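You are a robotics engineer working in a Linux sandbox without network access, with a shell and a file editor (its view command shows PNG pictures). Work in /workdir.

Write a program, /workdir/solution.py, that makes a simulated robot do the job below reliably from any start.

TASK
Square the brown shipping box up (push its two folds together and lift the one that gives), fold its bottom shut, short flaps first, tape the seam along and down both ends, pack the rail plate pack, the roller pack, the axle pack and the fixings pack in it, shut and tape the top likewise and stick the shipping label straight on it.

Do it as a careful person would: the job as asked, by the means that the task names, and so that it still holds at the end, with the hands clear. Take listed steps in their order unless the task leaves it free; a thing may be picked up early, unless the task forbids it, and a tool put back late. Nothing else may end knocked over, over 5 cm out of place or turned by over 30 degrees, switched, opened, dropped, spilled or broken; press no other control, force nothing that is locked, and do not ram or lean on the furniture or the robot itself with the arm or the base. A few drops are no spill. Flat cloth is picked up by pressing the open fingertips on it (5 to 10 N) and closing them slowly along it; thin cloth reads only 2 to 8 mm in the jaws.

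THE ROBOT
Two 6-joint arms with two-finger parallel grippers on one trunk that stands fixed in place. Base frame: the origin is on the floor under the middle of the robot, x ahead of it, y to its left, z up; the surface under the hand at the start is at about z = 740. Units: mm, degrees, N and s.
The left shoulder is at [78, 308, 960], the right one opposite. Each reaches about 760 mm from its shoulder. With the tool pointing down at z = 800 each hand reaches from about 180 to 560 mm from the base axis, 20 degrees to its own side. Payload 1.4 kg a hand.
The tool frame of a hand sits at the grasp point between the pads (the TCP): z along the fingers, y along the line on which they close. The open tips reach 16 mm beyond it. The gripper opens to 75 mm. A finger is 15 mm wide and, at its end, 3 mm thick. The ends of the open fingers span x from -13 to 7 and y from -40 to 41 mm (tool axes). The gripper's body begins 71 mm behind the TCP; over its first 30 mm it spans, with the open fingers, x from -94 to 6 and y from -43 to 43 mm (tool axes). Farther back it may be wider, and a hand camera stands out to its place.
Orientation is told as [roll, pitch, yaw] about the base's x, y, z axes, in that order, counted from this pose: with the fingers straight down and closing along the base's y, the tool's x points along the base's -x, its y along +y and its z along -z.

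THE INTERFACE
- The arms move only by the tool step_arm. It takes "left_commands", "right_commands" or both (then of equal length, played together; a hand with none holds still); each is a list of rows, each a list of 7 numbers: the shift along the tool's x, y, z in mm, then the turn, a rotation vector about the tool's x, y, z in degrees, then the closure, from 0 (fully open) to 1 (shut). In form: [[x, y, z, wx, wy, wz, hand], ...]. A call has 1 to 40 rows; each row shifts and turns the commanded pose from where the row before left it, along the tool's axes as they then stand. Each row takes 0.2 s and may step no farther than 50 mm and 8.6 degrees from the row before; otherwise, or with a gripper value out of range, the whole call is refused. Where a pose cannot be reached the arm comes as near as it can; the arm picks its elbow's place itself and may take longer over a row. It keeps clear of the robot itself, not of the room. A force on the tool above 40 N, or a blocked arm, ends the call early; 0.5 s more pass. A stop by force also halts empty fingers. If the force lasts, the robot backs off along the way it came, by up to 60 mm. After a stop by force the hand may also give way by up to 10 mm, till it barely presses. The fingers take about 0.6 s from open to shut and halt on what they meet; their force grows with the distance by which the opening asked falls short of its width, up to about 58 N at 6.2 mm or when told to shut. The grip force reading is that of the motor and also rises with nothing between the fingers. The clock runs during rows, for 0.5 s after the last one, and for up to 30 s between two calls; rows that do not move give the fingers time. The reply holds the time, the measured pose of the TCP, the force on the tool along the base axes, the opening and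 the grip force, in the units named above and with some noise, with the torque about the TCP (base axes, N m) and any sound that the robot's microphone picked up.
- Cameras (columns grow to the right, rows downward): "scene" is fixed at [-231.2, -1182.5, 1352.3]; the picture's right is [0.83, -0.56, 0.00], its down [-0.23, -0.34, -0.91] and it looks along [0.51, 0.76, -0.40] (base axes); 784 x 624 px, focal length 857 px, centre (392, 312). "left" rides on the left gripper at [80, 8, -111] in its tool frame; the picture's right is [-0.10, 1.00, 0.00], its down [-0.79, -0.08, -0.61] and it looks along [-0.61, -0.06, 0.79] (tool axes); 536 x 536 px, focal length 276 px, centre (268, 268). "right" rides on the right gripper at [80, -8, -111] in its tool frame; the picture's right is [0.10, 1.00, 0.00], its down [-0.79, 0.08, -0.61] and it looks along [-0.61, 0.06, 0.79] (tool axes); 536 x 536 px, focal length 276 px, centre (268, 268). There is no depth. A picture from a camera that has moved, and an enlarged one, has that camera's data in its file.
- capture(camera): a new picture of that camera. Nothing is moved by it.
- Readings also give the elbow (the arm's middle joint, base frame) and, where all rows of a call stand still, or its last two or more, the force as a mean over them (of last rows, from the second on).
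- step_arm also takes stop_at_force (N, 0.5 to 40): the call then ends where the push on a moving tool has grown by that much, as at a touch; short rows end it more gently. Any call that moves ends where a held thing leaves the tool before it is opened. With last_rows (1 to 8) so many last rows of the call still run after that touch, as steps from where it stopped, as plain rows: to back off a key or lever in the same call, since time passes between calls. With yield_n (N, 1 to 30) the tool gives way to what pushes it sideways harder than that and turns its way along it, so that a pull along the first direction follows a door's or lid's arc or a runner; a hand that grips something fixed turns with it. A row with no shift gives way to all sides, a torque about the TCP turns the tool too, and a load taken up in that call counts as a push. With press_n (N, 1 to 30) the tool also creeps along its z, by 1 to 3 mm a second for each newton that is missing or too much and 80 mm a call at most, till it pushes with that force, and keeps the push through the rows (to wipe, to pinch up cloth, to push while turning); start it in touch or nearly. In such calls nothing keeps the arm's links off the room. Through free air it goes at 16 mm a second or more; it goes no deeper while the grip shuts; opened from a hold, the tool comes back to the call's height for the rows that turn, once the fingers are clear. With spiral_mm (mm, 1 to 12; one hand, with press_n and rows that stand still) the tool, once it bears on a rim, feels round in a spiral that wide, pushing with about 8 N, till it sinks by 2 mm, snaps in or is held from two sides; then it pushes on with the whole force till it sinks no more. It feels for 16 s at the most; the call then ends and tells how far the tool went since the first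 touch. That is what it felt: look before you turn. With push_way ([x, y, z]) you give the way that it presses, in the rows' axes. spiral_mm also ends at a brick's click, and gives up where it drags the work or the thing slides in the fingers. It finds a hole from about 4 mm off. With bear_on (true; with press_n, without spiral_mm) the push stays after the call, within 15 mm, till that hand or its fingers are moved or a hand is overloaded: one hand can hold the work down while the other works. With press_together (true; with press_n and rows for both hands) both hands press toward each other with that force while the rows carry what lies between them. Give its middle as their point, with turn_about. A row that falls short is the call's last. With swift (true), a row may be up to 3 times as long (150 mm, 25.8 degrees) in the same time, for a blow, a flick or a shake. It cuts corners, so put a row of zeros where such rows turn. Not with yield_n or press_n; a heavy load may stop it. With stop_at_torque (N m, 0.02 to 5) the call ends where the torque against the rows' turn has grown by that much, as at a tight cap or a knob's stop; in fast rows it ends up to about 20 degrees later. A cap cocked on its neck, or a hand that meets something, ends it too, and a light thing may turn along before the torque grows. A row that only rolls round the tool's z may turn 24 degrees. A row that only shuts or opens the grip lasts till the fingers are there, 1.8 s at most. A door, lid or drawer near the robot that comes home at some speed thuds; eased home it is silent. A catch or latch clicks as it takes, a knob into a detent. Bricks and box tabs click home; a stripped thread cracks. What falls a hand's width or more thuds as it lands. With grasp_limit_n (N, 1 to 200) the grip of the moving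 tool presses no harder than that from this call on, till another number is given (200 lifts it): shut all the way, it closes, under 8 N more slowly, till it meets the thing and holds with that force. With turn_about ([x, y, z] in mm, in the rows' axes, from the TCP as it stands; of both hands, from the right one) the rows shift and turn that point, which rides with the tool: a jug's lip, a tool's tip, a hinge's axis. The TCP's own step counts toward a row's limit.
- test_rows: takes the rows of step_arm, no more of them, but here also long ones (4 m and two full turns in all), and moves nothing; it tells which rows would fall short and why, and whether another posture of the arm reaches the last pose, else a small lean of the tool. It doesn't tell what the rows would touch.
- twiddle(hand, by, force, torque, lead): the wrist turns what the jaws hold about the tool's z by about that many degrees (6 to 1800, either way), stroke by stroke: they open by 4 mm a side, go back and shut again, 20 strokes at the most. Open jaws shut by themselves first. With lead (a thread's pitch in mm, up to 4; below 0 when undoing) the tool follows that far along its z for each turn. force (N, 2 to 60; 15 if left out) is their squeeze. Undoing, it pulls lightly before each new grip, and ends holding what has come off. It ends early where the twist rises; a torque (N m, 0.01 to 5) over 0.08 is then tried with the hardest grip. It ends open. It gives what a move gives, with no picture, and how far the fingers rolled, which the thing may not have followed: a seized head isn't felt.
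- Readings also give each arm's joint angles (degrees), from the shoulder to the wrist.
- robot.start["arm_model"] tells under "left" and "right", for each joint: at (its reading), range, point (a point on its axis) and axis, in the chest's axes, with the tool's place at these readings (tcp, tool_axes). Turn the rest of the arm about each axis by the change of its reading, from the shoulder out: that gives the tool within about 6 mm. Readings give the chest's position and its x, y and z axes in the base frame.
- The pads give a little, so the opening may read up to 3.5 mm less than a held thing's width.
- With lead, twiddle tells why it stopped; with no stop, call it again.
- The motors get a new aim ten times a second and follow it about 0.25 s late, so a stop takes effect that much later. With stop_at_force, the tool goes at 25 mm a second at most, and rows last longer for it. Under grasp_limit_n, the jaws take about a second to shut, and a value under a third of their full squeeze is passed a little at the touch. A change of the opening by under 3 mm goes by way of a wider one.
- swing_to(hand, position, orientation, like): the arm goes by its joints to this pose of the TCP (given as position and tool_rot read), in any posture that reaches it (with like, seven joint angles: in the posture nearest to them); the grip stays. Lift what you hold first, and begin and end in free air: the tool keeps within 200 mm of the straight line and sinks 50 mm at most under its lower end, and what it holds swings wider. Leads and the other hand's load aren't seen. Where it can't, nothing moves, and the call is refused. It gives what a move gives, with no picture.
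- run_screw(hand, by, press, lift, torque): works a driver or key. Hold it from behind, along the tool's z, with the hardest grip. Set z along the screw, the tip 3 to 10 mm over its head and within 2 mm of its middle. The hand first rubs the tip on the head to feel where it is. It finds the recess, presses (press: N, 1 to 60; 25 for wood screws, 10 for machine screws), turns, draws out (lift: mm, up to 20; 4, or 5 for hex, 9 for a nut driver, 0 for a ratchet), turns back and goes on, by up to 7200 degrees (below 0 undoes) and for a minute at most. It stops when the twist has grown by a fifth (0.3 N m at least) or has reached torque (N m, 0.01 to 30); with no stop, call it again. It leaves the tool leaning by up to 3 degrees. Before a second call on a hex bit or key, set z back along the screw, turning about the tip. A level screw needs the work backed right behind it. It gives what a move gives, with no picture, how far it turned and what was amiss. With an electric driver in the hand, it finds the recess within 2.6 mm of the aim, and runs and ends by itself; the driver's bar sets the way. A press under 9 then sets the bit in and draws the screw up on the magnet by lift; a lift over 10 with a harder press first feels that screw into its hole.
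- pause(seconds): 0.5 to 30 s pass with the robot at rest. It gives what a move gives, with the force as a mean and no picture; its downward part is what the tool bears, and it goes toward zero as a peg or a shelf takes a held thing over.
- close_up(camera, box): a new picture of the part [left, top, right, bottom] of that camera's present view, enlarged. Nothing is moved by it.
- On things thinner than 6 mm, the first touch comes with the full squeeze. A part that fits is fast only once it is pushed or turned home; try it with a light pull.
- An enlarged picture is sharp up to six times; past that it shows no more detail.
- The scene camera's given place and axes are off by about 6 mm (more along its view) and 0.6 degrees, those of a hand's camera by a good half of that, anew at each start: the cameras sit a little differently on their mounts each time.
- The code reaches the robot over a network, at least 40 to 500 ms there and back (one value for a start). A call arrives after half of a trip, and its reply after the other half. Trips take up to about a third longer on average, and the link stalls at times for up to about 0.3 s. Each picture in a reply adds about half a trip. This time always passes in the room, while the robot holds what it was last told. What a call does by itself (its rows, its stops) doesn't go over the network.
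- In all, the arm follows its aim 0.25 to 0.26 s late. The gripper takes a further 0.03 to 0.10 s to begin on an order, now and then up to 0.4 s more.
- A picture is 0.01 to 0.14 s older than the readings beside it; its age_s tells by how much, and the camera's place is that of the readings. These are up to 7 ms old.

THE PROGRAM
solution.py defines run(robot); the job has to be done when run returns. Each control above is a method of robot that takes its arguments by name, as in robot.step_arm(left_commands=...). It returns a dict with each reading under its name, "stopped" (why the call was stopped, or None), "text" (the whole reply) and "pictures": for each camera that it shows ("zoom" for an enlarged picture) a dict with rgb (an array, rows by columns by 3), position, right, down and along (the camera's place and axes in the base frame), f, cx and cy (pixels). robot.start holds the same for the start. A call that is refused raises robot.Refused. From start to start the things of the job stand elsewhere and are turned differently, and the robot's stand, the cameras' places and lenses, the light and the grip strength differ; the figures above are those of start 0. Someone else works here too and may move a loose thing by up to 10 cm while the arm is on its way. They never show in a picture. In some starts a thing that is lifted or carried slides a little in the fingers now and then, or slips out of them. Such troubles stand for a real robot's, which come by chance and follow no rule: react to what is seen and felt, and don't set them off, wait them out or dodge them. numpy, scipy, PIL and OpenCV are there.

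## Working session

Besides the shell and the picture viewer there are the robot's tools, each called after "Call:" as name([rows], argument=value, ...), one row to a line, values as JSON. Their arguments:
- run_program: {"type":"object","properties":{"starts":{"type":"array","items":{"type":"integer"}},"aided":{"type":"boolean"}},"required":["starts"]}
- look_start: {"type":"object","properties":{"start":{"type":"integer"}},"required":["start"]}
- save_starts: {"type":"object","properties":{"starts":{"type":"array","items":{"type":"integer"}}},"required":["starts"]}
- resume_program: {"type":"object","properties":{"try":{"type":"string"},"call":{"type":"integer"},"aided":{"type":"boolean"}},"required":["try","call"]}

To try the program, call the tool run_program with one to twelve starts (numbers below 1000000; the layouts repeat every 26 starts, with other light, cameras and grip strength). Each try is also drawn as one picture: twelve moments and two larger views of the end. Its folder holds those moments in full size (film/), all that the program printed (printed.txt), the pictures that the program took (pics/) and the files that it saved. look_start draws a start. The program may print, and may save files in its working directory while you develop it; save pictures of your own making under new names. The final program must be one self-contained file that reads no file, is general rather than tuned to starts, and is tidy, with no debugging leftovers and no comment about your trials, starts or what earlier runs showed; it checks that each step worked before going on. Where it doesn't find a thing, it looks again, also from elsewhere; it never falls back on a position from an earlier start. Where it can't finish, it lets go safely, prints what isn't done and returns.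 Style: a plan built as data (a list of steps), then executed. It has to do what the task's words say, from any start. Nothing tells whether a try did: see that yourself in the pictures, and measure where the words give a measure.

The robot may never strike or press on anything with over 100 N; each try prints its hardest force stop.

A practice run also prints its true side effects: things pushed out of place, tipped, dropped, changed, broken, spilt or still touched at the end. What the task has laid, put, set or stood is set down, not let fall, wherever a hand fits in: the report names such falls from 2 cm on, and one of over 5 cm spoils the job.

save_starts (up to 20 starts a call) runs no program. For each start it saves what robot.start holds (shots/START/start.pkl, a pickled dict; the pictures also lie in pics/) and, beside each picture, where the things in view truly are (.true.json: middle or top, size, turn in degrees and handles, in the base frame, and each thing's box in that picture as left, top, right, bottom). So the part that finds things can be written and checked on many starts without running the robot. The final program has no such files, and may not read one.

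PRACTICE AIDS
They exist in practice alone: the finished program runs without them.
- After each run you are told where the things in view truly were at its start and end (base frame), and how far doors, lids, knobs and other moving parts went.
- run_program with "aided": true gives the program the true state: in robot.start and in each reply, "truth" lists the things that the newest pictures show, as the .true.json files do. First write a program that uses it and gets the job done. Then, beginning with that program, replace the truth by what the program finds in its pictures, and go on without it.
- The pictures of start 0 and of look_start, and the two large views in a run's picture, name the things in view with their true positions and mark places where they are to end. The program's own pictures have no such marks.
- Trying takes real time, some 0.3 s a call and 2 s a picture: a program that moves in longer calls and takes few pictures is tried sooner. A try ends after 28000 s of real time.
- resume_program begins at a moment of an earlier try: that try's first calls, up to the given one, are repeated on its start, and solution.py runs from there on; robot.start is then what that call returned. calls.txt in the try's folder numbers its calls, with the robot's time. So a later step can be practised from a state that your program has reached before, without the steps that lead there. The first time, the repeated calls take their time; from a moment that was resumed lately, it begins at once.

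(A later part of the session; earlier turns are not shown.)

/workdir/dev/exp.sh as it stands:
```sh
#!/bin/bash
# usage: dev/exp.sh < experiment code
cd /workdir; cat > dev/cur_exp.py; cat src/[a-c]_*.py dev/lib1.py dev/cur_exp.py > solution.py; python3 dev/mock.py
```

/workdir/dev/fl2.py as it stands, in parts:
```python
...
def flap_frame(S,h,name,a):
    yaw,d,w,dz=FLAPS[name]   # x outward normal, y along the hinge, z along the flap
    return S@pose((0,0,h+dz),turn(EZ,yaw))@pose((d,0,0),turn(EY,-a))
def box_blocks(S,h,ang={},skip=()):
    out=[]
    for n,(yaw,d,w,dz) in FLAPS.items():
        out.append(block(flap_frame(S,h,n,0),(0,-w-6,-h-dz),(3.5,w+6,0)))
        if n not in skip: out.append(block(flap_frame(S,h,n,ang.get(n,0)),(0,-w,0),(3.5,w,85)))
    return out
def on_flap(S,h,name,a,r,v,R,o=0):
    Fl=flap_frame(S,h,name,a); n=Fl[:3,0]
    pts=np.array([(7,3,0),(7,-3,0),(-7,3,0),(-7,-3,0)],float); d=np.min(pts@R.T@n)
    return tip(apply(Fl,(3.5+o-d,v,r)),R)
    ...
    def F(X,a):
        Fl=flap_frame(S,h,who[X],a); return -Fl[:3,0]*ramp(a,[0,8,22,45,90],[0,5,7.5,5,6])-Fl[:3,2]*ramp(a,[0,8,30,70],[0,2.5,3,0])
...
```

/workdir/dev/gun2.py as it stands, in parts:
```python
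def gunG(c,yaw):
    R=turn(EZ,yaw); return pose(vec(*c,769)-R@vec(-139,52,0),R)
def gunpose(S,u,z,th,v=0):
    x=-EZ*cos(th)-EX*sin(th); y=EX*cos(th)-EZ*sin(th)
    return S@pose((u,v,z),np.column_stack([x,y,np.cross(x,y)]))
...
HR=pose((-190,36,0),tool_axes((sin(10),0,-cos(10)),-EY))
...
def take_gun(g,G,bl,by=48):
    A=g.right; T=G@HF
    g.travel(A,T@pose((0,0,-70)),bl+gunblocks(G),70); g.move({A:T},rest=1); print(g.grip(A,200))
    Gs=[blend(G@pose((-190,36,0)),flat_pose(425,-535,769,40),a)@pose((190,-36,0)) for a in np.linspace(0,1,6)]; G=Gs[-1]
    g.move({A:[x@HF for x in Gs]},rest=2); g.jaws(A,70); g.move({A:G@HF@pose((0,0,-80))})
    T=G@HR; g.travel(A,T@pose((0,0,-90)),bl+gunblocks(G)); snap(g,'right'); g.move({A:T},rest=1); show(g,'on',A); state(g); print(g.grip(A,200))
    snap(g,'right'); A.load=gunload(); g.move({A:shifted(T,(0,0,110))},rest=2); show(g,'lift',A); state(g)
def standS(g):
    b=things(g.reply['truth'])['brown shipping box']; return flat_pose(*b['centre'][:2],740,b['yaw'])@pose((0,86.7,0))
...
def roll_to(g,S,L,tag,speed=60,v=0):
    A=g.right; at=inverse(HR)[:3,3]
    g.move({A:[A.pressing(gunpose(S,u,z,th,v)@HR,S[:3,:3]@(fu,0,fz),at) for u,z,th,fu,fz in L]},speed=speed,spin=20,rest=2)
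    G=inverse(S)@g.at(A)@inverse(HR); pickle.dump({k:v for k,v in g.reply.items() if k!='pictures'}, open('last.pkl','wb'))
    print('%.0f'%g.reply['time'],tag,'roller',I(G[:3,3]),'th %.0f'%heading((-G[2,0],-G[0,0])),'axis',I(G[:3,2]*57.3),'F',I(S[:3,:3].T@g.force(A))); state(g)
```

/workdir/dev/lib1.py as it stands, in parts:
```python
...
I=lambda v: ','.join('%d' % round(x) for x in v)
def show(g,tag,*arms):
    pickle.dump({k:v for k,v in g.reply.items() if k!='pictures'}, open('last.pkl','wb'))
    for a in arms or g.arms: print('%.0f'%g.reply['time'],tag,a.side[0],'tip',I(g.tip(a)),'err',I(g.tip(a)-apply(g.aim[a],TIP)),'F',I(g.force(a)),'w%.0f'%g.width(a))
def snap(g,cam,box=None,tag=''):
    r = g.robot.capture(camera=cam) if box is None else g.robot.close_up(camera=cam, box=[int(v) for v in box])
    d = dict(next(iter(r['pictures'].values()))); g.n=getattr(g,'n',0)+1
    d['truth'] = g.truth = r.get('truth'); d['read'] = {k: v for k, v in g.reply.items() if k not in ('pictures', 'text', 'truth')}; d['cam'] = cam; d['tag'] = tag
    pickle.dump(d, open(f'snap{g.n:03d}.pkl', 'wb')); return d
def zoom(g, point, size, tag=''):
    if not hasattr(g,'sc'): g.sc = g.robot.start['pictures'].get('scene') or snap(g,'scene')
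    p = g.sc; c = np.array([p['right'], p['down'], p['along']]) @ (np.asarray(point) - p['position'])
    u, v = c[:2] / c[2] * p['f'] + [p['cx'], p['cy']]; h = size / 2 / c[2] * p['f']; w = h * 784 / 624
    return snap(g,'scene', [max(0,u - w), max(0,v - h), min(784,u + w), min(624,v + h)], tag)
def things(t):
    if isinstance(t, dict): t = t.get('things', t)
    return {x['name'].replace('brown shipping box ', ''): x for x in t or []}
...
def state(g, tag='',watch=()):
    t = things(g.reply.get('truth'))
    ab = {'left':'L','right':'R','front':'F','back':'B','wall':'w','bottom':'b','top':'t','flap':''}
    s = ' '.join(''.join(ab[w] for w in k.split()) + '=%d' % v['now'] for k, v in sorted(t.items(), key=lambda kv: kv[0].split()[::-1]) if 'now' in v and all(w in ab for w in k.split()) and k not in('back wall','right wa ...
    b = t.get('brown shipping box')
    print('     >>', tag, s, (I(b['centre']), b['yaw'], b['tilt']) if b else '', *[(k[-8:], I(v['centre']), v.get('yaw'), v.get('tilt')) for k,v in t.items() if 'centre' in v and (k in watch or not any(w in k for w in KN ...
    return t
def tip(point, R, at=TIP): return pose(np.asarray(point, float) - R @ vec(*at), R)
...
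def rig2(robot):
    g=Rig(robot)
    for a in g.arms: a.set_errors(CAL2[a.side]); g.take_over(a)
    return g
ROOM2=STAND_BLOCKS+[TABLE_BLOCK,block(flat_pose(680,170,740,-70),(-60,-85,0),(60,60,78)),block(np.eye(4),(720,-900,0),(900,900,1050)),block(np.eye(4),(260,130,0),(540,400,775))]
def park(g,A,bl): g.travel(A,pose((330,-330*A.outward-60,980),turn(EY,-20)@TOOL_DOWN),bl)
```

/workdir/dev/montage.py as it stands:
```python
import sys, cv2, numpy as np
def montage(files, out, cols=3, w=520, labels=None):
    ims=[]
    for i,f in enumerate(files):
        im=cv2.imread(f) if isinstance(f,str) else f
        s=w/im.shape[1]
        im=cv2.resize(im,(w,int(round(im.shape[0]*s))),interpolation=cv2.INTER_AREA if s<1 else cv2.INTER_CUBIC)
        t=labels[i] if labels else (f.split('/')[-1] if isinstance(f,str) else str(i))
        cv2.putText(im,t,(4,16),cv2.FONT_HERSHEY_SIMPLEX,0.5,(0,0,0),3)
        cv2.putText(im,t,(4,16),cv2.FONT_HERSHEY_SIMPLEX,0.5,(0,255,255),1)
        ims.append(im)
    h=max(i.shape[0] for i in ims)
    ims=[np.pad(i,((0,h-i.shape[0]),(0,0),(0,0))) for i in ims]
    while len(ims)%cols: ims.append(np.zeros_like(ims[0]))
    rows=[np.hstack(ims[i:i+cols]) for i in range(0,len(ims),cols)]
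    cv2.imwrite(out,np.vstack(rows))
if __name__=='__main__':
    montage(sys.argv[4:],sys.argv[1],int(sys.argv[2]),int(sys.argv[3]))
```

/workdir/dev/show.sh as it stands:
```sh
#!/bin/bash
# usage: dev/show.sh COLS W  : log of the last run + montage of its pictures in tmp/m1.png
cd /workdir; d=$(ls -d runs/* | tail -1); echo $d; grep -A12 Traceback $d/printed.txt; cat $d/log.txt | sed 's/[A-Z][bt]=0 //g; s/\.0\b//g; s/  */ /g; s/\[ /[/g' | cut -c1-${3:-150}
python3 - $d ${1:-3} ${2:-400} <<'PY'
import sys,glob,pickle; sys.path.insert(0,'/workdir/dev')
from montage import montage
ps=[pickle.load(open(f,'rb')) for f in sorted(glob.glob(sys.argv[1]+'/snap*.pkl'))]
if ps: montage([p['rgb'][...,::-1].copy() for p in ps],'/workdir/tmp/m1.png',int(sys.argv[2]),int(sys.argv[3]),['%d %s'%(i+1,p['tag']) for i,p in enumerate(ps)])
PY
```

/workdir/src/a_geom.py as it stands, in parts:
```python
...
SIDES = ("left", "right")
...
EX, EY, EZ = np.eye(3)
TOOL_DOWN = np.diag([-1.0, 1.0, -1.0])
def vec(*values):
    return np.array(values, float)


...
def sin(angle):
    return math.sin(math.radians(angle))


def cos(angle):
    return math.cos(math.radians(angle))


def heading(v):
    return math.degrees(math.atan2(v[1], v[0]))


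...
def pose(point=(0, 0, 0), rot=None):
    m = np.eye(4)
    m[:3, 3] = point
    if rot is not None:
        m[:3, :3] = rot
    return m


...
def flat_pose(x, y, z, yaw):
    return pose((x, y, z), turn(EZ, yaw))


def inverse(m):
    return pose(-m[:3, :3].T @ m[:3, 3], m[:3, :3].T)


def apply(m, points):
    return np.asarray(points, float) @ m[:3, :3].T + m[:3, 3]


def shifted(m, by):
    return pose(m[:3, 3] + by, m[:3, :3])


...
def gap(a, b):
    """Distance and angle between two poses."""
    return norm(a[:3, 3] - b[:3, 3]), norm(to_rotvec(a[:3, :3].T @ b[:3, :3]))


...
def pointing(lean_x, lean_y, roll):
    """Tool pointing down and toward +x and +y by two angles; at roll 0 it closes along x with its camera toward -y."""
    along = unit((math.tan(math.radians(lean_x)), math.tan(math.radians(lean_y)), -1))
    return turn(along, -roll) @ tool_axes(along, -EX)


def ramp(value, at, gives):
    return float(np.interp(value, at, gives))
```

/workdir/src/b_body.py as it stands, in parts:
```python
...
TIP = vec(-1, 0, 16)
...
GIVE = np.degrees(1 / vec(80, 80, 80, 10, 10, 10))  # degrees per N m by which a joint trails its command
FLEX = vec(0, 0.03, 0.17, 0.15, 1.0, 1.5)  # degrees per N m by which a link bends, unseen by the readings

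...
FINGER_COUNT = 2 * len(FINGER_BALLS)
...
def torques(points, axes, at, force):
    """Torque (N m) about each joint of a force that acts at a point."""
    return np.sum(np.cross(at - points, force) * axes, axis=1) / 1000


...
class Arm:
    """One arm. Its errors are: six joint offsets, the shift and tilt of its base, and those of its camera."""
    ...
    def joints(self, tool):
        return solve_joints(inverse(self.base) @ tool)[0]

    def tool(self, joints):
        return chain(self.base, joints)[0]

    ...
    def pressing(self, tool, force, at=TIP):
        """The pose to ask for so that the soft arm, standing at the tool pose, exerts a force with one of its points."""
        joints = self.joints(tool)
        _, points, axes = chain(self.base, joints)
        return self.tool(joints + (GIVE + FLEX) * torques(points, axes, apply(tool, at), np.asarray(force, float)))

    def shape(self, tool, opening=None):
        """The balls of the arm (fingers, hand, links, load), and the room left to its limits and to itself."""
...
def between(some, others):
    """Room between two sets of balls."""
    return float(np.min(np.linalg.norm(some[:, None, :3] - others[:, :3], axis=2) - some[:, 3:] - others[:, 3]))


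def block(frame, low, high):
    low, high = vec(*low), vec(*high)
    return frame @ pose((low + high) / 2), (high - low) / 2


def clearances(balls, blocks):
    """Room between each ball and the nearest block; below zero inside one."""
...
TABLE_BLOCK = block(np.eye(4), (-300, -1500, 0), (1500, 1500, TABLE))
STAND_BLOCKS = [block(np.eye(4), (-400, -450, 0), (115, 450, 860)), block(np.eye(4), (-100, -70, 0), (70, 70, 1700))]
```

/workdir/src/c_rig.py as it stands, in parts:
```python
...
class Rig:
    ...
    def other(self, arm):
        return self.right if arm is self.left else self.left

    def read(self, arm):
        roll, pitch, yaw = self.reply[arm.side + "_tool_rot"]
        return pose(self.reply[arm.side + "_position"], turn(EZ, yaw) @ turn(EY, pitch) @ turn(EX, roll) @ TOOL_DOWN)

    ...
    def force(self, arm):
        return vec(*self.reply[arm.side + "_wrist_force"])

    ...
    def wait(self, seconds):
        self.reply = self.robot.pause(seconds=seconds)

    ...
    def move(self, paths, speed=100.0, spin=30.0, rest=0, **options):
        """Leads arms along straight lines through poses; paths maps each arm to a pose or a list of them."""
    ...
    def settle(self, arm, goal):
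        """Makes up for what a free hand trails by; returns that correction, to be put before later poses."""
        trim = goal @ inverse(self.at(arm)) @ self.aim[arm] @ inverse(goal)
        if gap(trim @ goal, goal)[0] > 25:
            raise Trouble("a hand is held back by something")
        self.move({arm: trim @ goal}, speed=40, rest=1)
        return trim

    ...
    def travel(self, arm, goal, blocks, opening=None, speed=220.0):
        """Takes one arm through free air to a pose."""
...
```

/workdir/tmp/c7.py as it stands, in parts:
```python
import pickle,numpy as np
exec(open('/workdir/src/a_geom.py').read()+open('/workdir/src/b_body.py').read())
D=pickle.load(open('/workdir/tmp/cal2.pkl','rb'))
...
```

View /workdir/tmp/m1.png

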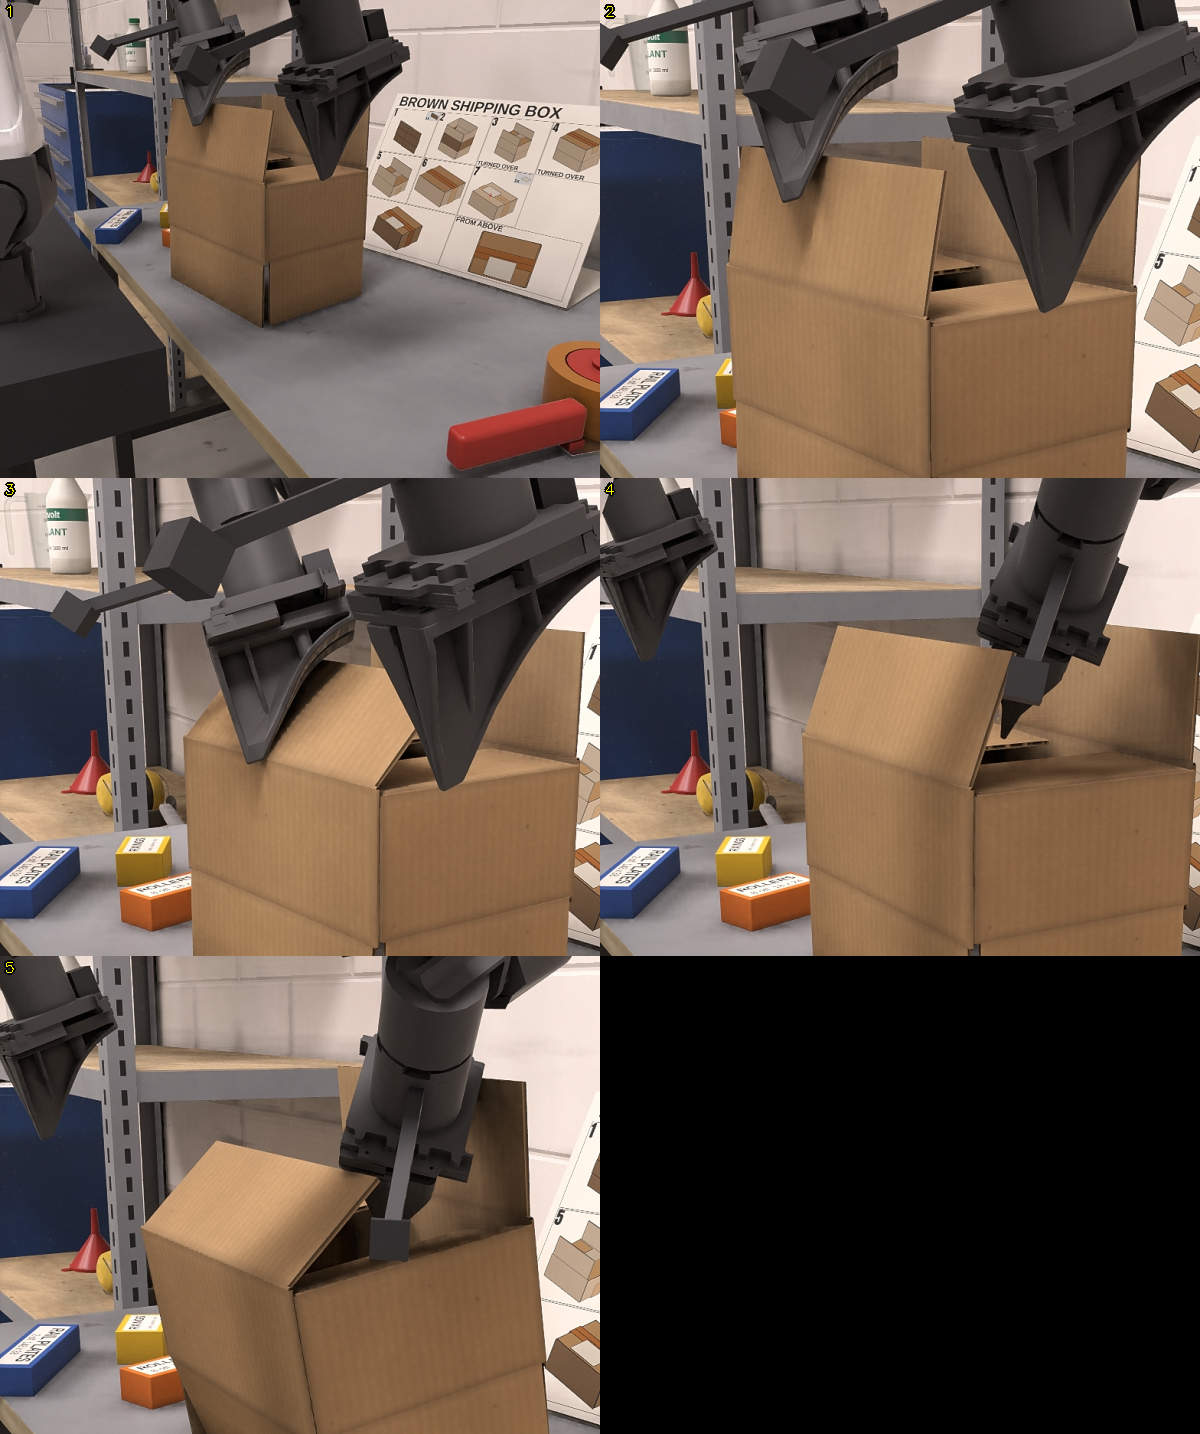

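```bash
cd /workdir
cat >> dev/lib1.py <<'E'
def posture_score(arm,cases,opening=0,floor=-1e9):
    sc=99
    for T,bl,*other in cases:
        b,s=arm.shape(T,opening); d=clearances(b,bl)
        sc=min(sc,2*s,d[FINGER_COUNT:].min(),d[8:FINGER_COUNT].min()+18,2*d[4:8].min()+30)
        if other: sc=min(sc,between(b,other[0])-10)
        if sc<floor: break
    return sc
def choose(arm,make,low,high,opening=0,n=250):
    rng=np.random.default_rng(0); low,high=vec(*low),vec(*high)
    c=sorted(((posture_score(arm,make(*p),opening,-40),tuple(p)) for p in rng.uniform(low,high,(n,len(low)))),reverse=True)[:4]; out=[]
    for sc,p in c:
        sc=posture_score(arm,make(*p),opening)
        for k in range(n):
            q=np.clip(p+(high-low)*rng.normal(0,.15*(1-k/n)+.01,len(low))*(rng.random(len(low))<.6),low,high); s=posture_score(arm,make(*q),opening,sc)
            if s>sc: sc,p=s,q
        out.append((sc,tuple(p)))
    sc,p=max(out); print('  best',arm.side,round(sc),I(p)); choose.score=sc; return p
E
cat > dev/fl4.py <<'E'
EDGES=[(vec(7,s*3,16),vec(0,s*.32,-1)) for s in (1,-1)]+[(vec(-8,s*3,16),vec(-.6,s*.2,-1)) for s in (1,-1)]
def cam_pose(S,h,name,a,u,R,off=0,L=20,r=85):
    F0=flap_frame(S,h,name,0)[:3,:3]; Fl=flap_frame(S,h,name,a); v=u*np.sign(F0[:,1]@S[:3,0])
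    c=max(heading(((F0.T@R@d)[2],-(F0.T@R@d)[0])) for P,d in EDGES); b=max(a,c); n=F0@vec(cos(b),0,sin(b))
    P=min((P for P,d in EDGES),key=lambda P:n@R@P)
    return tip(apply(Fl,(3.5,v,r))+F0@vec(sin(b),0,-cos(b))*L+off*n,R,P),n
def long_path(A,S,h,name,ang,room,other=None,ur=(-60,60)):
    def at(S,a,off,L,u,x0,y0,r0,x1,y1,dr):
        k=ramp(a,[15,90],[0,1]); return cam_pose(S,h,name,a,u,S[:3,:3]@pointing(-A.outward*(x0+k*(x1-x0)),y0+k*(y1-y0),r0+k*dr),off,L)
    K=[(a,off,L,room+box_blocks(S,h,dict(ang,**{name:a}))) for a,off,L in ((0,0,20),(90,0,20),(0,25,20),(15,0,36),(50,0,20))]
    mid=[block(S,(-A.outward*60-3,-200,h+90),(-A.outward*60+3,200,h+200))]
    def make(*p):
        for a,off,L,bl in K:
            T,n=at(S,a,off,L,*p)
            if a==0 and n[2]>sin(32): T=shifted(T,(0,0,-200*(n[2]-sin(32))-20))
            yield (T,bl+mid*(a>80))+((other,) if other is not None else ())
    par=choose(A,make,(ur[0],-10,-30,-120,0,-10,-50),(ur[1],60,50,120,55,45,50))
    return (lambda S,a,off=0: at(S,a,off,20,*par)),par[0]
E
cat src/[a-c]_*.py dev/lib1.py dev/fl2.py dev/fl4.py > tmp/t1.py; cat >> tmp/t1.py <<'E'
import sys,time
print=builtins.print
room=STAND_BLOCKS+[TABLE_BLOCK]
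for x,y,yaw in eval(sys.argv[1]):
    S=flat_pose(x,y,740,yaw); print(x,y,yaw); t=time.time()
    for side in SIDES: long_path(Arm(side),S,186.5,'far',dict(left=90,right=90),room)
print(time.time()-t)
E
python3 tmp/t1.py "[(406,-96,-81),(406,-96,-60),(406,-96,-45),(406,-20,-60)]" > tmp/a.txt & python3 tmp/t1.py "[(460,-150,-85),(460,-96,-60),(460,-96,-45),(460,-20,-60)]"; wait; cat tmp/a.txt
```

```text
460 -150 -85
  best left 19 -60,60,20,34,46,-5,-34
  best right 14 5,2,38,0,18,13,-40
460 -96 -60
  best left 29 -43,58,-30,-27,39,8,-16
  best right 14 10,0,38,-1,29,17,-47
460 -96 -45
  best left 35 -60,39,-30,-29,31,21,-19
  best right 11 34,-1,38,-7,22,27,-50
460 -20 -60
  best left 29 -35,58,-30,-26,40,8,-14
  best right 7 -17,1,42,0,37,21,-50
2.168444871902466
406 -96 -81
  best left 24 -57,53,7,-74,38,-7,40
  best right 19 13,11,30,5,33,-3,9
406 -96 -60
  best left 33 -60,46,-30,-28,21,-2,17
  best right 14 52,1,37,0,25,22,-43
406 -96 -45
  best left 37 -59,29,-30,-27,14,-7,24
  best right 14 50,0,38,1,19,19,-40
406 -20 -60
  best left 33 -59,45,-30,-27,18,-2,17
  best right 14 56,0,38,1,16,11,-47
2.0427041053771973
```

```bash
cd /workdir; cat >> dev/fl4.py <<'E'
def flap_pos(g,A,S,h,name):
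    p=apply(inverse(flap_frame(S,h,name,0)),g.tip(A)); d=math.hypot(p[0],p[2])
    return heading((p[2],-p[0]))+math.degrees(math.asin(min(1,7/d))), d, p[1]
def fold(g,A,P,name,S,h,B,holder,fmax=14,end='bottom'):
    f=3; a=0; g.move({A:P(S,0)[0],B:holder(0*EZ)},speed=70,rest=1); S0=S; ref=g.tip(B)
    for i in range(20):
        to=min(a+12,92); F=-P(S,min(a+6,90))[1]*f
        g.move({A:A.pressing(P(S,to)[0],F),B:holder(vec(-F[0],-F[1],0))},speed=70,rest=1)
        if not hasattr(g.robot,'T'): S=S0@pose((0,S0[:3,1]@(g.tip(B)-ref),0))
        new,r,v=flap_pos(g,A,S,h,name); t=things(g.reply.get('truth')); b=t.get('brown shipping box',{})
        if hasattr(g.robot,'T'): new=to
        print('  %s f%.0f a%.0f r%.0f v%.0f'%(name,f,new,r,v),'F',I(g.force(A)),'B',I(g.force(B)),'S',I(S[:2,3]),'|',[round(t[k]['now']) for k in ('back %s flap'%end,'front %s flap'%end,'back top flap') if 'now' in t.get(k,{})],I(standS(g)[:2,3]) if b else '',b.get('yaw'))
        f=min(fmax,max(2,f+ramp(new-a,[2,10,14,22],[1.5,0,0,-1.5]))); a=new
        if a>86: break
    return S,a
def longs5(g,S,h,hold=8):
    A,B=g.left,g.right; sh=dict(left=90,right=90); bl=ROOM2+box_blocks(S,h,dict(left=75,right=75))
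    PA,u=long_path(A,S,h,'far',sh,ROOM2,ur=(-25,-15))
    Wl=lambda o,*p: on_flap(S,h,'near',0,-14,u,S[:3,:3]@pointing(*p),o); others=np.vstack([A.shape(PA(S,a)[0],0)[0] for a in (0,50,90)])
    wp=choose(B,lambda *p:[(Wl(o,*p),bl,others) for o in (0,30)],(-50,45,-90),(0,65,90)); W=Wl(0,*wp); W2=Wl(25,*wp)
    PB,_=long_path(B,S,h,'near',dict(sh,far=90),ROOM2,A.shape(PA(S,90)[0],0)[0],ur=(5,20))
    g.travel(B,Wl(30,*wp),bl,0); g.travel(A,PA(S,0,25)[0],bl,0); state(g)
    S,a=fold(g,A,PA,'far',S,h,B,lambda F:B.pressing(W,F)); snap(g,'scene')
    if a<80: return
    D=PA(S,90)[0]
    g.move({A:A.pressing(D,(0,0,-16)),B:[W2,PB(S,0,20)[0]]}); state(g)
    S,a=fold(g,B,PB,'near',S,h,A,lambda F:A.pressing(D,vec(0,0,-16)+.8*F))
    P={A:PA,B:PB}
    g.move({X:X.pressing(P[X](S,90)[0],(0,0,-12)) for X in g.arms}); g.wait(hold); state(g); snap(g,'scene')
    for f in (7,5,3):
        g.move({X:X.pressing(P[X](S,90)[0],(0,0,-f)) for X in g.arms},rest=2); show(g,'f%d'%f); state(g)
    g.move({X:[P[X](S,70)[0],P[X](S,50)[0],P[X](S,45,30)[0]] for X in g.arms}); state(g)
E
( cat dev/fl2.py dev/gun2.py dev/fl4.py; cat <<'E'
def run(robot):
    g=rig2(robot); S=flat_pose(406,-96,740,-81); h=186.5
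    longs5(g,S,h)
    show(g,'end')
E
) | FROM=/workdir/runs/028_start2/last.pkl dev/exp.sh 2>&1 | tail
```

```text
  best left 23 -19,53,6,-83,29,14,22
  best right 37 -20,56,90
  best right 21 20,60,47,54,49,45,37
```

Call:
resume_program(try="032_start2", call=103, aided=true)

```text
start 2: the program ran to its end; ended at 573 s after 31 calls; force stops 0; side effects: none; picture: runs/037_start2/film.png
truly, at the start (base frame, mm): brown shipping box middle [428.0, -150.0, 742.0], turned -75.0 degrees; rail plate pack middle [421.0, 72.0, 754.0], turned 174.0 degrees; brown shipping box inside top [385.0, -162.0, 828.0], turned -75.0 degrees; roller pack middle [397.0, 161.0, 755.0], turned 19.0 degrees; axle pack middle [502.0, 164.0, 751.0], turned 88.0 degrees; fixings pack middle [419.0, 299.0, 757.0], turned 63.0 degrees; shipping label middle [655.0, 160.0, 815.0], turned -70.0 degrees; brown shipping box left bottom flap middle [332.0, -140.0, 749.0], turned to 0.0 degrees (shut 90.0, open 0.0); brown shipping box front bottom flap middle [338.0, -175.0, 742.0], turned to 0.0 degrees (shut 90.0, open 0.0); brown shipping box left wall middle [419.0, -116.0, 749.0], turned to 2.0 degrees (shut 90.0, open 0.0); brown shipping box left top flap middle [506.0, -93.0, 749.0], turned to 0.0 degrees (shut 90.0, open 0.0); brown shipping box front top flap middle [519.0, -126.0, 742.0], turned to 0.0 degrees (shut 90.0, open 0.0); brown shipping box back bottom flap middle [382.0, -339.0, 752.0], turned to 0.0 degrees (shut 90.0, open 0.0); brown shipping box back wall middle [473.0, -314.0, 752.0], turned to 178.0 degrees (shut 90.0, open 0.0); brown shipping box right bottom flap middle [395.0, -372.0, 745.0], turned to -0.0 degrees (shut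 90.0, open 0.0); brown shipping box right wall middle [482.0, -348.0, 745.0], turned to 2.0 degrees (shut 90.0, open 0.0)
truly, at the end (base frame, mm): brown shipping box middle [250.0, -123.0, 876.0], turned -77.0 degrees; rail plate pack middle [308.0, 291.0, 754.0], turned -122.0 degrees; brown shipping box inside top [335.0, -104.0, 921.0], turned -77.0 degrees; shipping label middle [655.0, 160.0, 815.0], turned -70.0 degrees; brown shipping box front bottom flap middle [283.0, -116.0, 953.0], turned to 52.7 degrees (shut 90.0, open 0.0); brown shipping box back bottom flap middle [407.0, -93.0, 968.0], turned to 18.3 degrees (shut 90.0, open 0.0); brown shipping box right bottom flap middle [354.0, -183.0, 922.0], turned to 90.9 degrees (shut 90.0, open 0.0); brown shipping box left bottom flap middle [317.0, -30.0, 921.0], turned to 91.9 degrees (shut 90.0, open 0.0); brown shipping box back wall middle [421.0, -90.0, 876.0], turned to 92.0 degrees (shut 90.0, open 0.0); brown shipping box right wall middle [362.0, -225.0, 876.0], turned to 88.0 degrees (shut 90.0, open 0.0); brown shipping box left wall middle [309.0, 12.0, 876.0], turned to 88.0 degrees (shut 90.0, open 0.0); brown shipping box front top flap middle [256.0, -122.0, 782.0], turned to 8.2 degrees (shut 90.0, open 0.0); brown shipping box back top flap middle [425.0, -89.0, 783.0], turned to -5.7 degrees (shut 90.0, open 0.0); brown shipping box right top flap middle [362.0, -225.0, 786.0], turned to -0.0 degrees (shut 90.0, open 0.0); brown shipping box left top flap middle [309.0, 12.0, 786.0], turned to 0.1 degrees (shut 90.0, open 0.0); leaflet middle [785.0, -156.0, 873.0], turned -77.0 degrees
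truly, parts that move: brown shipping box left bottom flap turns from 90 (shut) to 0 (open) degrees: 0 at the start, 0 to 92.2 on the way, 91.9 at the end; brown shipping box front bottom flap turns from 90 (shut) to 0 (open) degrees: 0 at the start, -1.4 to 90.4 on the way, 52.7 at the end; brown shipping box left wall turns from 90 (shut) to 0 (open) degrees: 2 at the start, 2 to 92.1 on the way, 88 at the end; brown shipping box left top flap turns from 90 (shut) to 0 (open) degrees: 0 at the start, 0 to 0.1 on the way, 0.1 at the end; brown shipping box front top flap turns from 90 (shut) to 0 (open) degrees: 0 at the start, 0 to 18.3 on the way, 8.2 at the end; brown shipping box back bottom flap turns from 90 (shut) to 0 (open) degrees: 0 at the start, -1.2 to 36.7 on the way, 18.3 at the end; brown shipping box back wall turns from 90 (shut) to 0 (open) degrees: 178 at the start, 87.9 to 178 on the way, 92 at the end; brown shipping box right bottom flap turns from 90 (shut) to 0 (open) degrees: -0 at the start, -0 to 96.7 on the way, 90.9 at the end
```

```bash
cd /workdir; dev/show.sh 2 500
```

```text
runs/037_start2
 best left 23 -19,53,6,-83,29,14,22
 best right 37 -20,56,90
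 best right 21 20,60,47,54,49,45,37
 >> Bb=-1 Fb=-1 Lb=92 Rb=91 Lw=89 ('320,-109,876', -81, 90)
 far f3 a12 r75 v16 F 4,-1,2 B -2,-1,-1 S 406,-96 | [8, -1, 1] 402,-91 -78
 far f3 a24 r73 v16 F 5,0,2 B -3,-1,-1 S 406,-96 | [14, -1, 1] 401,-91 -78
 far f3 a36 r71 v17 F 4,2,3 B -5,-1,1 S 406,-96 | [20, -1, 1] 401,-91 -78
 far f3 a48 r68 v16 F 4,1,2 B -2,0,1 S 406,-96 | [25, -1, 1] 401,-91 -78
 far f3 a60 r66 v16 F 3,2,3 B -3,0,1 S 406,-96 | [28, -1, 1] 401,-91 -78
 far f3 a72 r62 v14 F 2,2,5 B -2,0,1 S 406,-96 | [31, -1, 0] 401,-91 -78
 far f3 a84 r52 v12 F 2,3,4 B -3,-1,1 S 406,-96 | [35, -1, 0] 401,-91 -78
 far f3 a92 r49 v10 F 6,2,6 B -2,0,1 S 406,-96 | [37, -1, 0] 400,-92 -78
 >> Bb=36 Fb=1 Lb=92 Rb=90 Bt=-7 Ft=6 Lw=88 ('288,-116,876', -76, 90)
 near f3 a12 r61 v11 F -8,-1,0 B 8,1,16 S 406,-96 | [36, 20, -7] 373,-95 -76
 near f3 a24 r65 v9 F -6,0,3 B 7,0,15 S 406,-96 | [36, 33, -7] 373,-95 -76
 near f3 a36 r77 v17 F -1,-1,2 B 7,2,15 S 406,-96 | [35, 29, -12] 366,-96 -76
 near f3 a48 r78 v17 F 0,0,4 B 5,1,14 S 406,-96 | [35, 36, -13] 364,-97 -76
 near f3 a60 r78 v16 F 0,0,4 B 5,2,15 S 406,-96 | [35, 45, -13] 364,-97 -76
 near f3 a72 r81 v15 F -2,0,4 B 5,1,16 S 406,-96 | [35, 52, -13] 364,-97 -76
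 near f3 a84 r81 v13 F 2,0,5 B 4,1,15 S 406,-96 | [35, 60, -13] 364,-97 -76
 near f3 a92 r81 v13 F 2,0,6 B 3,1,14 S 406,-96 | [35, 66, -14] 363,-97 -76
 >> Bb=31 Fb=90 Lb=91 Rb=96 Bt=-16 Ft=18 Lw=92 ('255,-121,872', -82, 90)
569 f7 l tip 426,-73,933 err 20,-13,38 F 2,0,8 w0
569 f7 r tip 376,-124,910 err 26,8,28 F 2,-1,2 w0
 >> Bb=31 Fb=90 Lb=91 Rb=96 Bt=-14 Ft=17 Lw=92 ('255,-121,873', -82, 90)
570 f5 l tip 427,-73,935 err 15,-7,30 F 1,2,4 w0
570 f5 r tip 377,-123,912 err 15,3,16 F 1,-1,2 w0
 >> Bb=31 Fb=89 Lb=91 Rb=95 Bt=-10 Ft=16 Lw=92 ('256,-121,873', -82, 89)
571 f3 l tip 428,-74,937 err 11,-2,20 F 0,1,3 w0
571 f3 r tip 381,-120,920 err 9,0,8 F 0,0,2 w0
 >> Bb=30 Fb=84 Lb=91 Rb=91 Bt=-6 Ft=16 Lw=91 ('256,-121,873', -82, 89)
 >> Bb=18 Fb=52 Lb=91 Rb=90 Bt=-5 Ft=8 Lw=88 ('250,-123,876', -77, 90)
573 end l tip 469,-71,1009 err -1,1,8 F -3,2,-1 w0
573 end r tip 345,-121,1001 err 3,-1,0 F -1,0,-1 w0
```

```bash
cd /workdir; cat >> dev/lib1.py <<'E'
import sys
MOCK='mock' in sys.argv[0] if sys.argv else False
E
sed -i "s/hasattr(g.robot,'T')/MOCK/g" dev/fl4.py
( cat dev/fl2.py dev/gun2.py dev/fl4.py; cat <<'E'
def run(robot):
    g=rig2(robot); S=flat_pose(406,-96,740,-81); h=186.5
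    longs5(g,S,h)
    show(g,'end')
E
) | FROM=/workdir/runs/028_start2/last.pkl dev/exp.sh 2>&1 | tail
```

```text
  best left 23 -19,53,6,-83,29,14,22
  best right 37 -20,56,90
  best right 21 20,60,47,54,49,45,37
```

Call:
resume_program(try="032_start2", call=103, aided=true)

```text
start 2: the program crashed; ended at 562 s after 28 calls; force stops 0; side effects: order back bottom is still touched; order front bottom is still touched; picture: runs/038_start2/film.png
truly, at the start (base frame, mm): brown shipping box middle [428.0, -150.0, 742.0], turned -75.0 degrees; rail plate pack middle [421.0, 72.0, 754.0], turned 174.0 degrees; brown shipping box inside top [385.0, -162.0, 828.0], turned -75.0 degrees; roller pack middle [397.0, 161.0, 755.0], turned 19.0 degrees; axle pack middle [502.0, 164.0, 751.0], turned 88.0 degrees; fixings pack middle [419.0, 299.0, 757.0], turned 63.0 degrees; shipping label middle [655.0, 160.0, 815.0], turned -70.0 degrees; brown shipping box left bottom flap middle [332.0, -140.0, 749.0], turned to 0.0 degrees (shut 90.0, open 0.0); brown shipping box front bottom flap middle [338.0, -175.0, 742.0], turned to 0.0 degrees (shut 90.0, open 0.0); brown shipping box left wall middle [419.0, -116.0, 749.0], turned to 2.0 degrees (shut 90.0, open 0.0); brown shipping box left top flap middle [506.0, -93.0, 749.0], turned to 0.0 degrees (shut 90.0, open 0.0); brown shipping box front top flap middle [519.0, -126.0, 742.0], turned to 0.0 degrees (shut 90.0, open 0.0); brown shipping box back bottom flap middle [382.0, -339.0, 752.0], turned to 0.0 degrees (shut 90.0, open 0.0); brown shipping box back wall middle [473.0, -314.0, 752.0], turned to 178.0 degrees (shut 90.0, open 0.0); brown shipping box right bottom flap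 middle [395.0, -372.0, 745.0], turned to -0.0 degrees (shut 90.0, open 0.0); brown shipping box right wall middle [482.0, -348.0, 745.0], turned to 2.0 degrees (shut 90.0, open 0.0)
truly, at the end (base frame, mm): brown shipping box middle [321.0, -109.0, 876.0], turned -78.0 degrees; rail plate pack middle [308.0, 291.0, 754.0], turned -122.0 degrees; shipping label middle [655.0, 160.0, 815.0], turned -70.0 degrees; brown shipping box back bottom flap middle [450.0, -88.0, 929.0], turned to 87.3 degrees (shut 90.0, open 0.0); brown shipping box front bottom flap middle [362.0, -100.0, 936.0], turned to 78.6 degrees (shut 90.0, open 0.0); brown shipping box left bottom flap middle [388.0, -17.0, 922.0], turned to 92.1 degrees (shut 90.0, open 0.0); brown shipping box right bottom flap middle [424.0, -171.0, 922.0], turned to 91.0 degrees (shut 90.0, open 0.0); brown shipping box back wall middle [492.0, -79.0, 876.0], turned to 92.3 degrees (shut 90.0, open 0.0); brown shipping box left wall middle [381.0, 25.0, 876.0], turned to 87.7 degrees (shut 90.0, open 0.0); brown shipping box right wall middle [432.0, -213.0, 876.0], turned to 87.7 degrees (shut 90.0, open 0.0); brown shipping box back top flap middle [489.0, -79.0, 783.0], turned to 3.2 degrees (shut 90.0, open 0.0); brown shipping box front top flap middle [320.0, -109.0, 783.0], turned to -1.4 degrees (shut 90.0, open 0.0); brown shipping box left top flap middle [381.0, 25.0, 786.0], turned to -0.0 degrees (shut 90.0, open 0.0); brown shipping box right top flap middle [432.0, -213.0, 786.0], turned to -0.0 degrees (shut 90.0, open 0.0); leaflet middle [785.0, -156.0, 873.0], turned -77.0 degrees; label feeder middle [679.0, 169.0, 777.0], turned -70.0 degrees
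truly, parts that move: brown shipping box left bottom flap turns from 90 (shut) to 0 (open) degrees: 0 at the start, 0 to 92.2 on the way, 92.1 at the end; brown shipping box front bottom flap turns from 90 (shut) to 0 (open) degrees: 0 at the start, -1.4 to 90.3 on the way, 78.6 at the end; brown shipping box left wall turns from 90 (shut) to 0 (open) degrees: 2 at the start, 2 to 89.8 on the way, 87.7 at the end; brown shipping box left top flap turns from 90 (shut) to 0 (open) degrees: 0 at the start, 0 to 0 on the way, -0 at the end; brown shipping box front top flap turns from 90 (shut) to 0 (open) degrees: 0 at the start, -2.8 to 1.1 on the way, -1.4 at the end; brown shipping box back bottom flap turns from 90 (shut) to 0 (open) degrees: 0 at the start, -1.2 to 90.3 on the way, 87.3 at the end; brown shipping box back wall turns from 90 (shut) to 0 (open) degrees: 178 at the start, 90.2 to 178 on the way, 92.3 at the end; brown shipping box right bottom flap turns from 90 (shut) to 0 (open) degrees: -0 at the start, -0 to 91.1 on the way, 91 at the end
Traceback (most recent call last):
  File "solution.py", line 643, in run
    longs5(g,S,h)
    ~~~~~~^^^^^^^
  File "solution.py", line 637, in longs5
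    g.move({X:X.pressing(P[X](S,90)[0],(0,0,-12)) for X in g.arms}); g.wait(hold); state(g); snap(g,'scene')
    ~~~~~~^^^^^^^^^^^^^^^^^^^^^^^^^^^^^^^^^^^^^^^^^^^^^^^^^^^^^^^^^
  File "solution.py", line 354, in move
    raise Trouble(self.reply["stopped"] or "a pose was out of reach")
<run_path>.Trouble: stopped in row 3 (right hand): the arm was blocked; the commanded pose is now the measured one
```

```bash
cd /workdir; dev/show.sh 2 500
```

```text
runs/038_start2
Traceback (most recent call last):
  File "solution.py", line 643, in run
    longs5(g,S,h)
    ~~~~~~^^^^^^^
  File "solution.py", line 637, in longs5
    g.move({X:X.pressing(P[X](S,90)[0],(0,0,-12)) for X in g.arms}); g.wait(hold); state(g); snap(g,'scene')
    ~~~~~~^^^^^^^^^^^^^^^^^^^^^^^^^^^^^^^^^^^^^^^^^^^^^^^^^^^^^^^^^
  File "solution.py", line 354, in move
    raise Trouble(self.reply["stopped"] or "a pose was out of reach")
```

```bash
cd /workdir
cat runs/038_start2/calls.txt | tail -5; cat src/[a-c]_*.py dev/lib1.py dev/fl2.py dev/fl4.py > tmp/t1.py; cat >> tmp/t1.py <<'E'
print=builtins.print
S=flat_pose(406,-96,740,-81); h=186.5
def d(side,T,F):
    A=Arm(side); C=A.pressing(T,F); print(np.round(gap(C,T)),A.joints(C)-A.joints(T))
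d('right',cam_pose(S,h,'near',90,20,S[:3,:3]@pointing(-49,45,91))[0],(0,0,-12))
d('right',cam_pose(S,h,'near',90,20,S[:3,:3]@pointing(-49,45,91))[0],(0,0,-6))
d('left',cam_pose(S,h,'far',90,-19,S[:3,:3]@pointing(29,14,-61))[0],(0,0,-16))
d('right',cam_pose(S,h,'far',90,0,S[:3,:3]@pointing(-45,10,0))[0],(-5,0,-11))
d('right',pose((450,-400,760),TOOL_DOWN),(0,18,0))
E
python3 tmp/t1.py; grep -l blocked runs/*/log.txt runs/*/printed.txt; grep -h blocked runs/*/log.txt | cut -c1-200 | head
```

```text
127 557.1 s step_arm
128 558.2 s step_arm
129 559.4 s step_arm
130 560.6 s step_arm
131 562.2 s step_arm
[111.  23.] [ 0.   3.2  4.4 13.5 -2.7  2.7]
[56. 11.] [ 0.   1.6  2.2  6.8 -1.4  1.3]
[104.  20.] [0.  6.1 4.9 8.9 1.2 0.1]
[63. 14.] [ 0.8  3.3  3.5  6.2 -7.5 -2. ]
[107.  23.] [ 5.   0.7  1.4  6.1 21.5  5.6]
runs/030_start2/log.txt
runs/031_start2/log.txt
runs/035_start2/printed.txt
runs/038_start2/printed.txt
  STOPPED in stopped in row 14 (left hand): the arm was blocked (hand on the other arm); the commanded pose is now the measured one
  STOPPED  stopped in row 31 (right hand): the arm was blocked; the commanded pose is now the measured one
  STOPPED  stopped in row 8 (right hand): the arm was blocked; the commanded pose is now the measured one
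```

```bash
cd /workdir; python3 - <<'E'
s=open('src/b_body.py').read()
old="""        return self.tool(joints + (GIVE + FLEX) * torques(points, axes, apply(tool, at), np.asarray(force, float)))
"""
new="""        lead = (GIVE + FLEX) * torques(points, axes, apply(tool, at), np.asarray(force, float))
        return self.tool(joints + lead / max(1.0, gap(tool, self.tool(joints + lead))[0] / MOST_LEAD))
"""
assert old in s
s=s.replace(old,new).replace("FLEX = vec(0,","MOST_LEAD = 88.0  # an arm that trails its command by much more counts as blocked\nFLEX = vec(0,")
open('src/b_body.py','w').write(s)
E
cat >> dev/gun2.py <<'E'
SHUT=dict(left=90,right=90,near=90,far=90); AJAR=dict(left=90,right=90,near=50,far=50)
def hold(g,S,h,u,f=13):
    A=g.left; R=S[:3,:3]@pointing(28,0,-90); P=lambda z: tip(apply(S,(u,0,h+3.5+z)),R)
    g.travel(A,P(75),ROOM2+box_blocks(S,h,AJAR),70); tr=g.settle(A,P(75)); g.move({A:tr@P(42)}); A.opening=44
    g.move({A:A.pressing(tr@P(0),(0,0,-f))},rest=2); show(g,'hold',A); print('  off',I(g.tip(A)-apply(P(0),TIP))); state(g)
    return tr@P(0)
E
( cat dev/fl2.py dev/gun2.py dev/fl4.py; cat <<'E'
def run(robot):
    g=rig2(robot); S=flat_pose(404,-90,740,-78); h=186.5
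    g.move({A:[shifted(g.aim[A],(-A.outward*10,0,40)),shifted(g.aim[A],(-A.outward*20,0,80))] for A in g.arms}); state(g)
    if not MOCK: S=standS(g)
    bl=ROOM2+box_blocks(S,h,AJAR); park(g,g.left,bl)
    take_gun(g,gunG((512,-561),-10),bl)
    H=hold(g,S,h,-60)
    g.travel(g.right,gunpose(S,180,140,10)@HR,ROOM2+box_blocks(S,h,SHUT))
    roll_to(g,S,[(160,140,10,0,0)],'near'); snap(g,'scene')
    roll_to(g,S,[(135.5,140,10,0,0),(135.5,140,10,-4,0)],'wall')
    roll_to(g,S,[(135.5,186,10,-4,0)],'up'); zoom(g,apply(S,(100,0,h)),300)
    roll_to(g,S,[(132,198,8,-3,-3),(120,202,5,0,-5),(60,202,5,0,-5)],'top'); zoom(g,apply(S,(100,0,h)),300)
    print([ (k,v) for k,v in things(g.reply['truth']).items() if 'tape' in k])
E
) | FROM=/workdir/runs/037_start2/last.pkl dev/exp.sh 2>&1 | tail
```

```text
!! call 1 {'left': (0, 4, array([-34.,  50.,  14.,  74., -27.,  23.]))}
!! call 2 {'left': (0, 0, array([-34.,  48.,  16.,  75., -27.,  23.]))}
```

Call:
resume_program(try="038_start2", call=130, aided=true)

```text
start 2: the program crashed; ended at 579 s after 5 calls; force stops 1, the hardest at 40 N; side effects: order gun is still touched; picture: runs/039_start2/film.png
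truly, at the start (base frame, mm): brown shipping box middle [428.0, -150.0, 742.0], turned -75.0 degrees; rail plate pack middle [421.0, 72.0, 754.0], turned 174.0 degrees; brown shipping box inside top [385.0, -162.0, 828.0], turned -75.0 degrees; roller pack middle [397.0, 161.0, 755.0], turned 19.0 degrees; axle pack middle [502.0, 164.0, 751.0], turned 88.0 degrees; fixings pack middle [419.0, 299.0, 757.0], turned 63.0 degrees; shipping label middle [655.0, 160.0, 815.0], turned -70.0 degrees; brown shipping box left bottom flap middle [332.0, -140.0, 749.0], turned to 0.0 degrees (shut 90.0, open 0.0); brown shipping box front bottom flap middle [338.0, -175.0, 742.0], turned to 0.0 degrees (shut 90.0, open 0.0); brown shipping box left wall middle [419.0, -116.0, 749.0], turned to 2.0 degrees (shut 90.0, open 0.0); brown shipping box left top flap middle [506.0, -93.0, 749.0], turned to 0.0 degrees (shut 90.0, open 0.0); brown shipping box front top flap middle [519.0, -126.0, 742.0], turned to 0.0 degrees (shut 90.0, open 0.0); brown shipping box back bottom flap middle [382.0, -339.0, 752.0], turned to 0.0 degrees (shut 90.0, open 0.0); brown shipping box back wall middle [473.0, -314.0, 752.0], turned to 178.0 degrees (shut 90.0, open 0.0); brown shipping box right bottom flap middle [395.0, -372.0, 745.0], turned to -0.0 degrees (shut 90.0, open 0.0); brown shipping box right wall middle [482.0, -348.0, 745.0], turned to 2.0 degrees (shut 90.0, open 0.0)
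truly, at the end (base frame, mm): brown shipping box middle [322.0, -37.0, 876.0], turned -71.0 degrees; rail plate pack middle [308.0, 291.0, 754.0], turned -122.0 degrees; brown shipping box inside top [404.0, -9.0, 921.0], turned -71.0 degrees; shipping label middle [655.0, 160.0, 815.0], turned -70.0 degrees; red tape gun middle [513.0, -561.0, 772.0], turned -9.0 degrees; brown shipping box left wall middle [364.0, 109.0, 876.0], turned to 92.0 degrees (shut 90.0, open 0.0); brown shipping box left bottom flap middle [379.0, 69.0, 922.0], turned to 92.0 degrees (shut 90.0, open 0.0); brown shipping box left top flap middle [364.0, 109.0, 787.0], turned to -0.0 degrees (shut 90.0, open 0.0); brown shipping box back bottom flap middle [451.0, 13.0, 953.0], turned to 53.4 degrees (shut 90.0, open 0.0); brown shipping box front bottom flap middle [352.0, -27.0, 956.0], turned to 48.4 degrees (shut 90.0, open 0.0); brown shipping box back wall middle [484.0, 25.0, 876.0], turned to 88.0 degrees (shut 90.0, open 0.0); brown shipping box back top flap middle [484.0, 24.0, 783.0], turned to 0.8 degrees (shut 90.0, open 0.0); brown shipping box front top flap middle [322.0, -37.0, 783.0], turned to 0.9 degrees (shut 90.0, open 0.0); brown shipping box right bottom flap middle [427.0, -81.0, 923.0], turned to 90.7 degrees (shut 90.0, open 0.0); brown shipping box right wall middle [442.0, -121.0, 876.0], turned to 92.0 degrees (shut 90.0, open 0.0)
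truly, parts that move: brown shipping box left bottom flap turns from 90 (shut) to 0 (open) degrees: 0 at the start, 0 to 92.2 on the way, 92 at the end; brown shipping box front bottom flap turns from 90 (shut) to 0 (open) degrees: 0 at the start, -1.4 to 90.3 on the way, 48.4 at the end; brown shipping box left wall turns from 90 (shut) to 0 (open) degrees: 2 at the start, 2 to 92.1 on the way, 92 at the end; brown shipping box left top flap turns from 90 (shut) to 0 (open) degrees: 0 at the start, 0 to 0 on the way, -0 at the end; brown shipping box front top flap turns from 90 (shut) to 0 (open) degrees: 0 at the start, -2.8 to 1.1 on the way, 0.9 at the end; brown shipping box back bottom flap turns from 90 (shut) to 0 (open) degrees: 0 at the start, -1.2 to 90.3 on the way, 53.4 at the end; brown shipping box back wall turns from 90 (shut) to 0 (open) degrees: 178 at the start, 87.9 to 178 on the way, 88 at the end; brown shipping box right bottom flap turns from 90 (shut) to 0 (open) degrees: -0 at the start, -0 to 91.1 on the way, 90.7 at the end
Traceback (most recent call last):
  File "solution.py", line 654, in run
    take_gun(g,gunG((512,-561),-10),bl)
    ~~~~~~~~^^^^^^^^^^^^^^^^^^^^^^^^^^^
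  File "solution.py", line 577, in take_gun
    g.travel(A,T@pose((0,0,-70)),bl+gunblocks(G),70); g.move({A:T},rest=1); print(g.grip(A,200))
                                                      ~~~~~~^^^^^^^^^^^^^^
  File "solution.py", line 356, in move
    raise Trouble(self.reply["stopped"] or "a pose was out of reach")
<run_path>.Trouble: stopped in row 4 (right hand): the force on the tool passed its limit at 40 N (the readings are from after the stop); the commanded pose is now the measured one
```

```bash
cd /workdir; dev/show.sh 3 500 300
```

```text
runs/039_start2
Traceback (most recent call last):
  File "solution.py", line 654, in run
    take_gun(g,gunG((512,-561),-10),bl)
    ~~~~~~~~^^^^^^^^^^^^^^^^^^^^^^^^^^^
  File "solution.py", line 577, in take_gun
    g.travel(A,T@pose((0,0,-70)),bl+gunblocks(G),70); g.move({A:T},rest=1); print(g.grip(A,200))
                                                      ~~~~~~^^^^^^^^^^^^^^
  File "solution.py", line 356, in move
    raise Trouble(self.reply["stopped"] or "a pose was out of reach")
```

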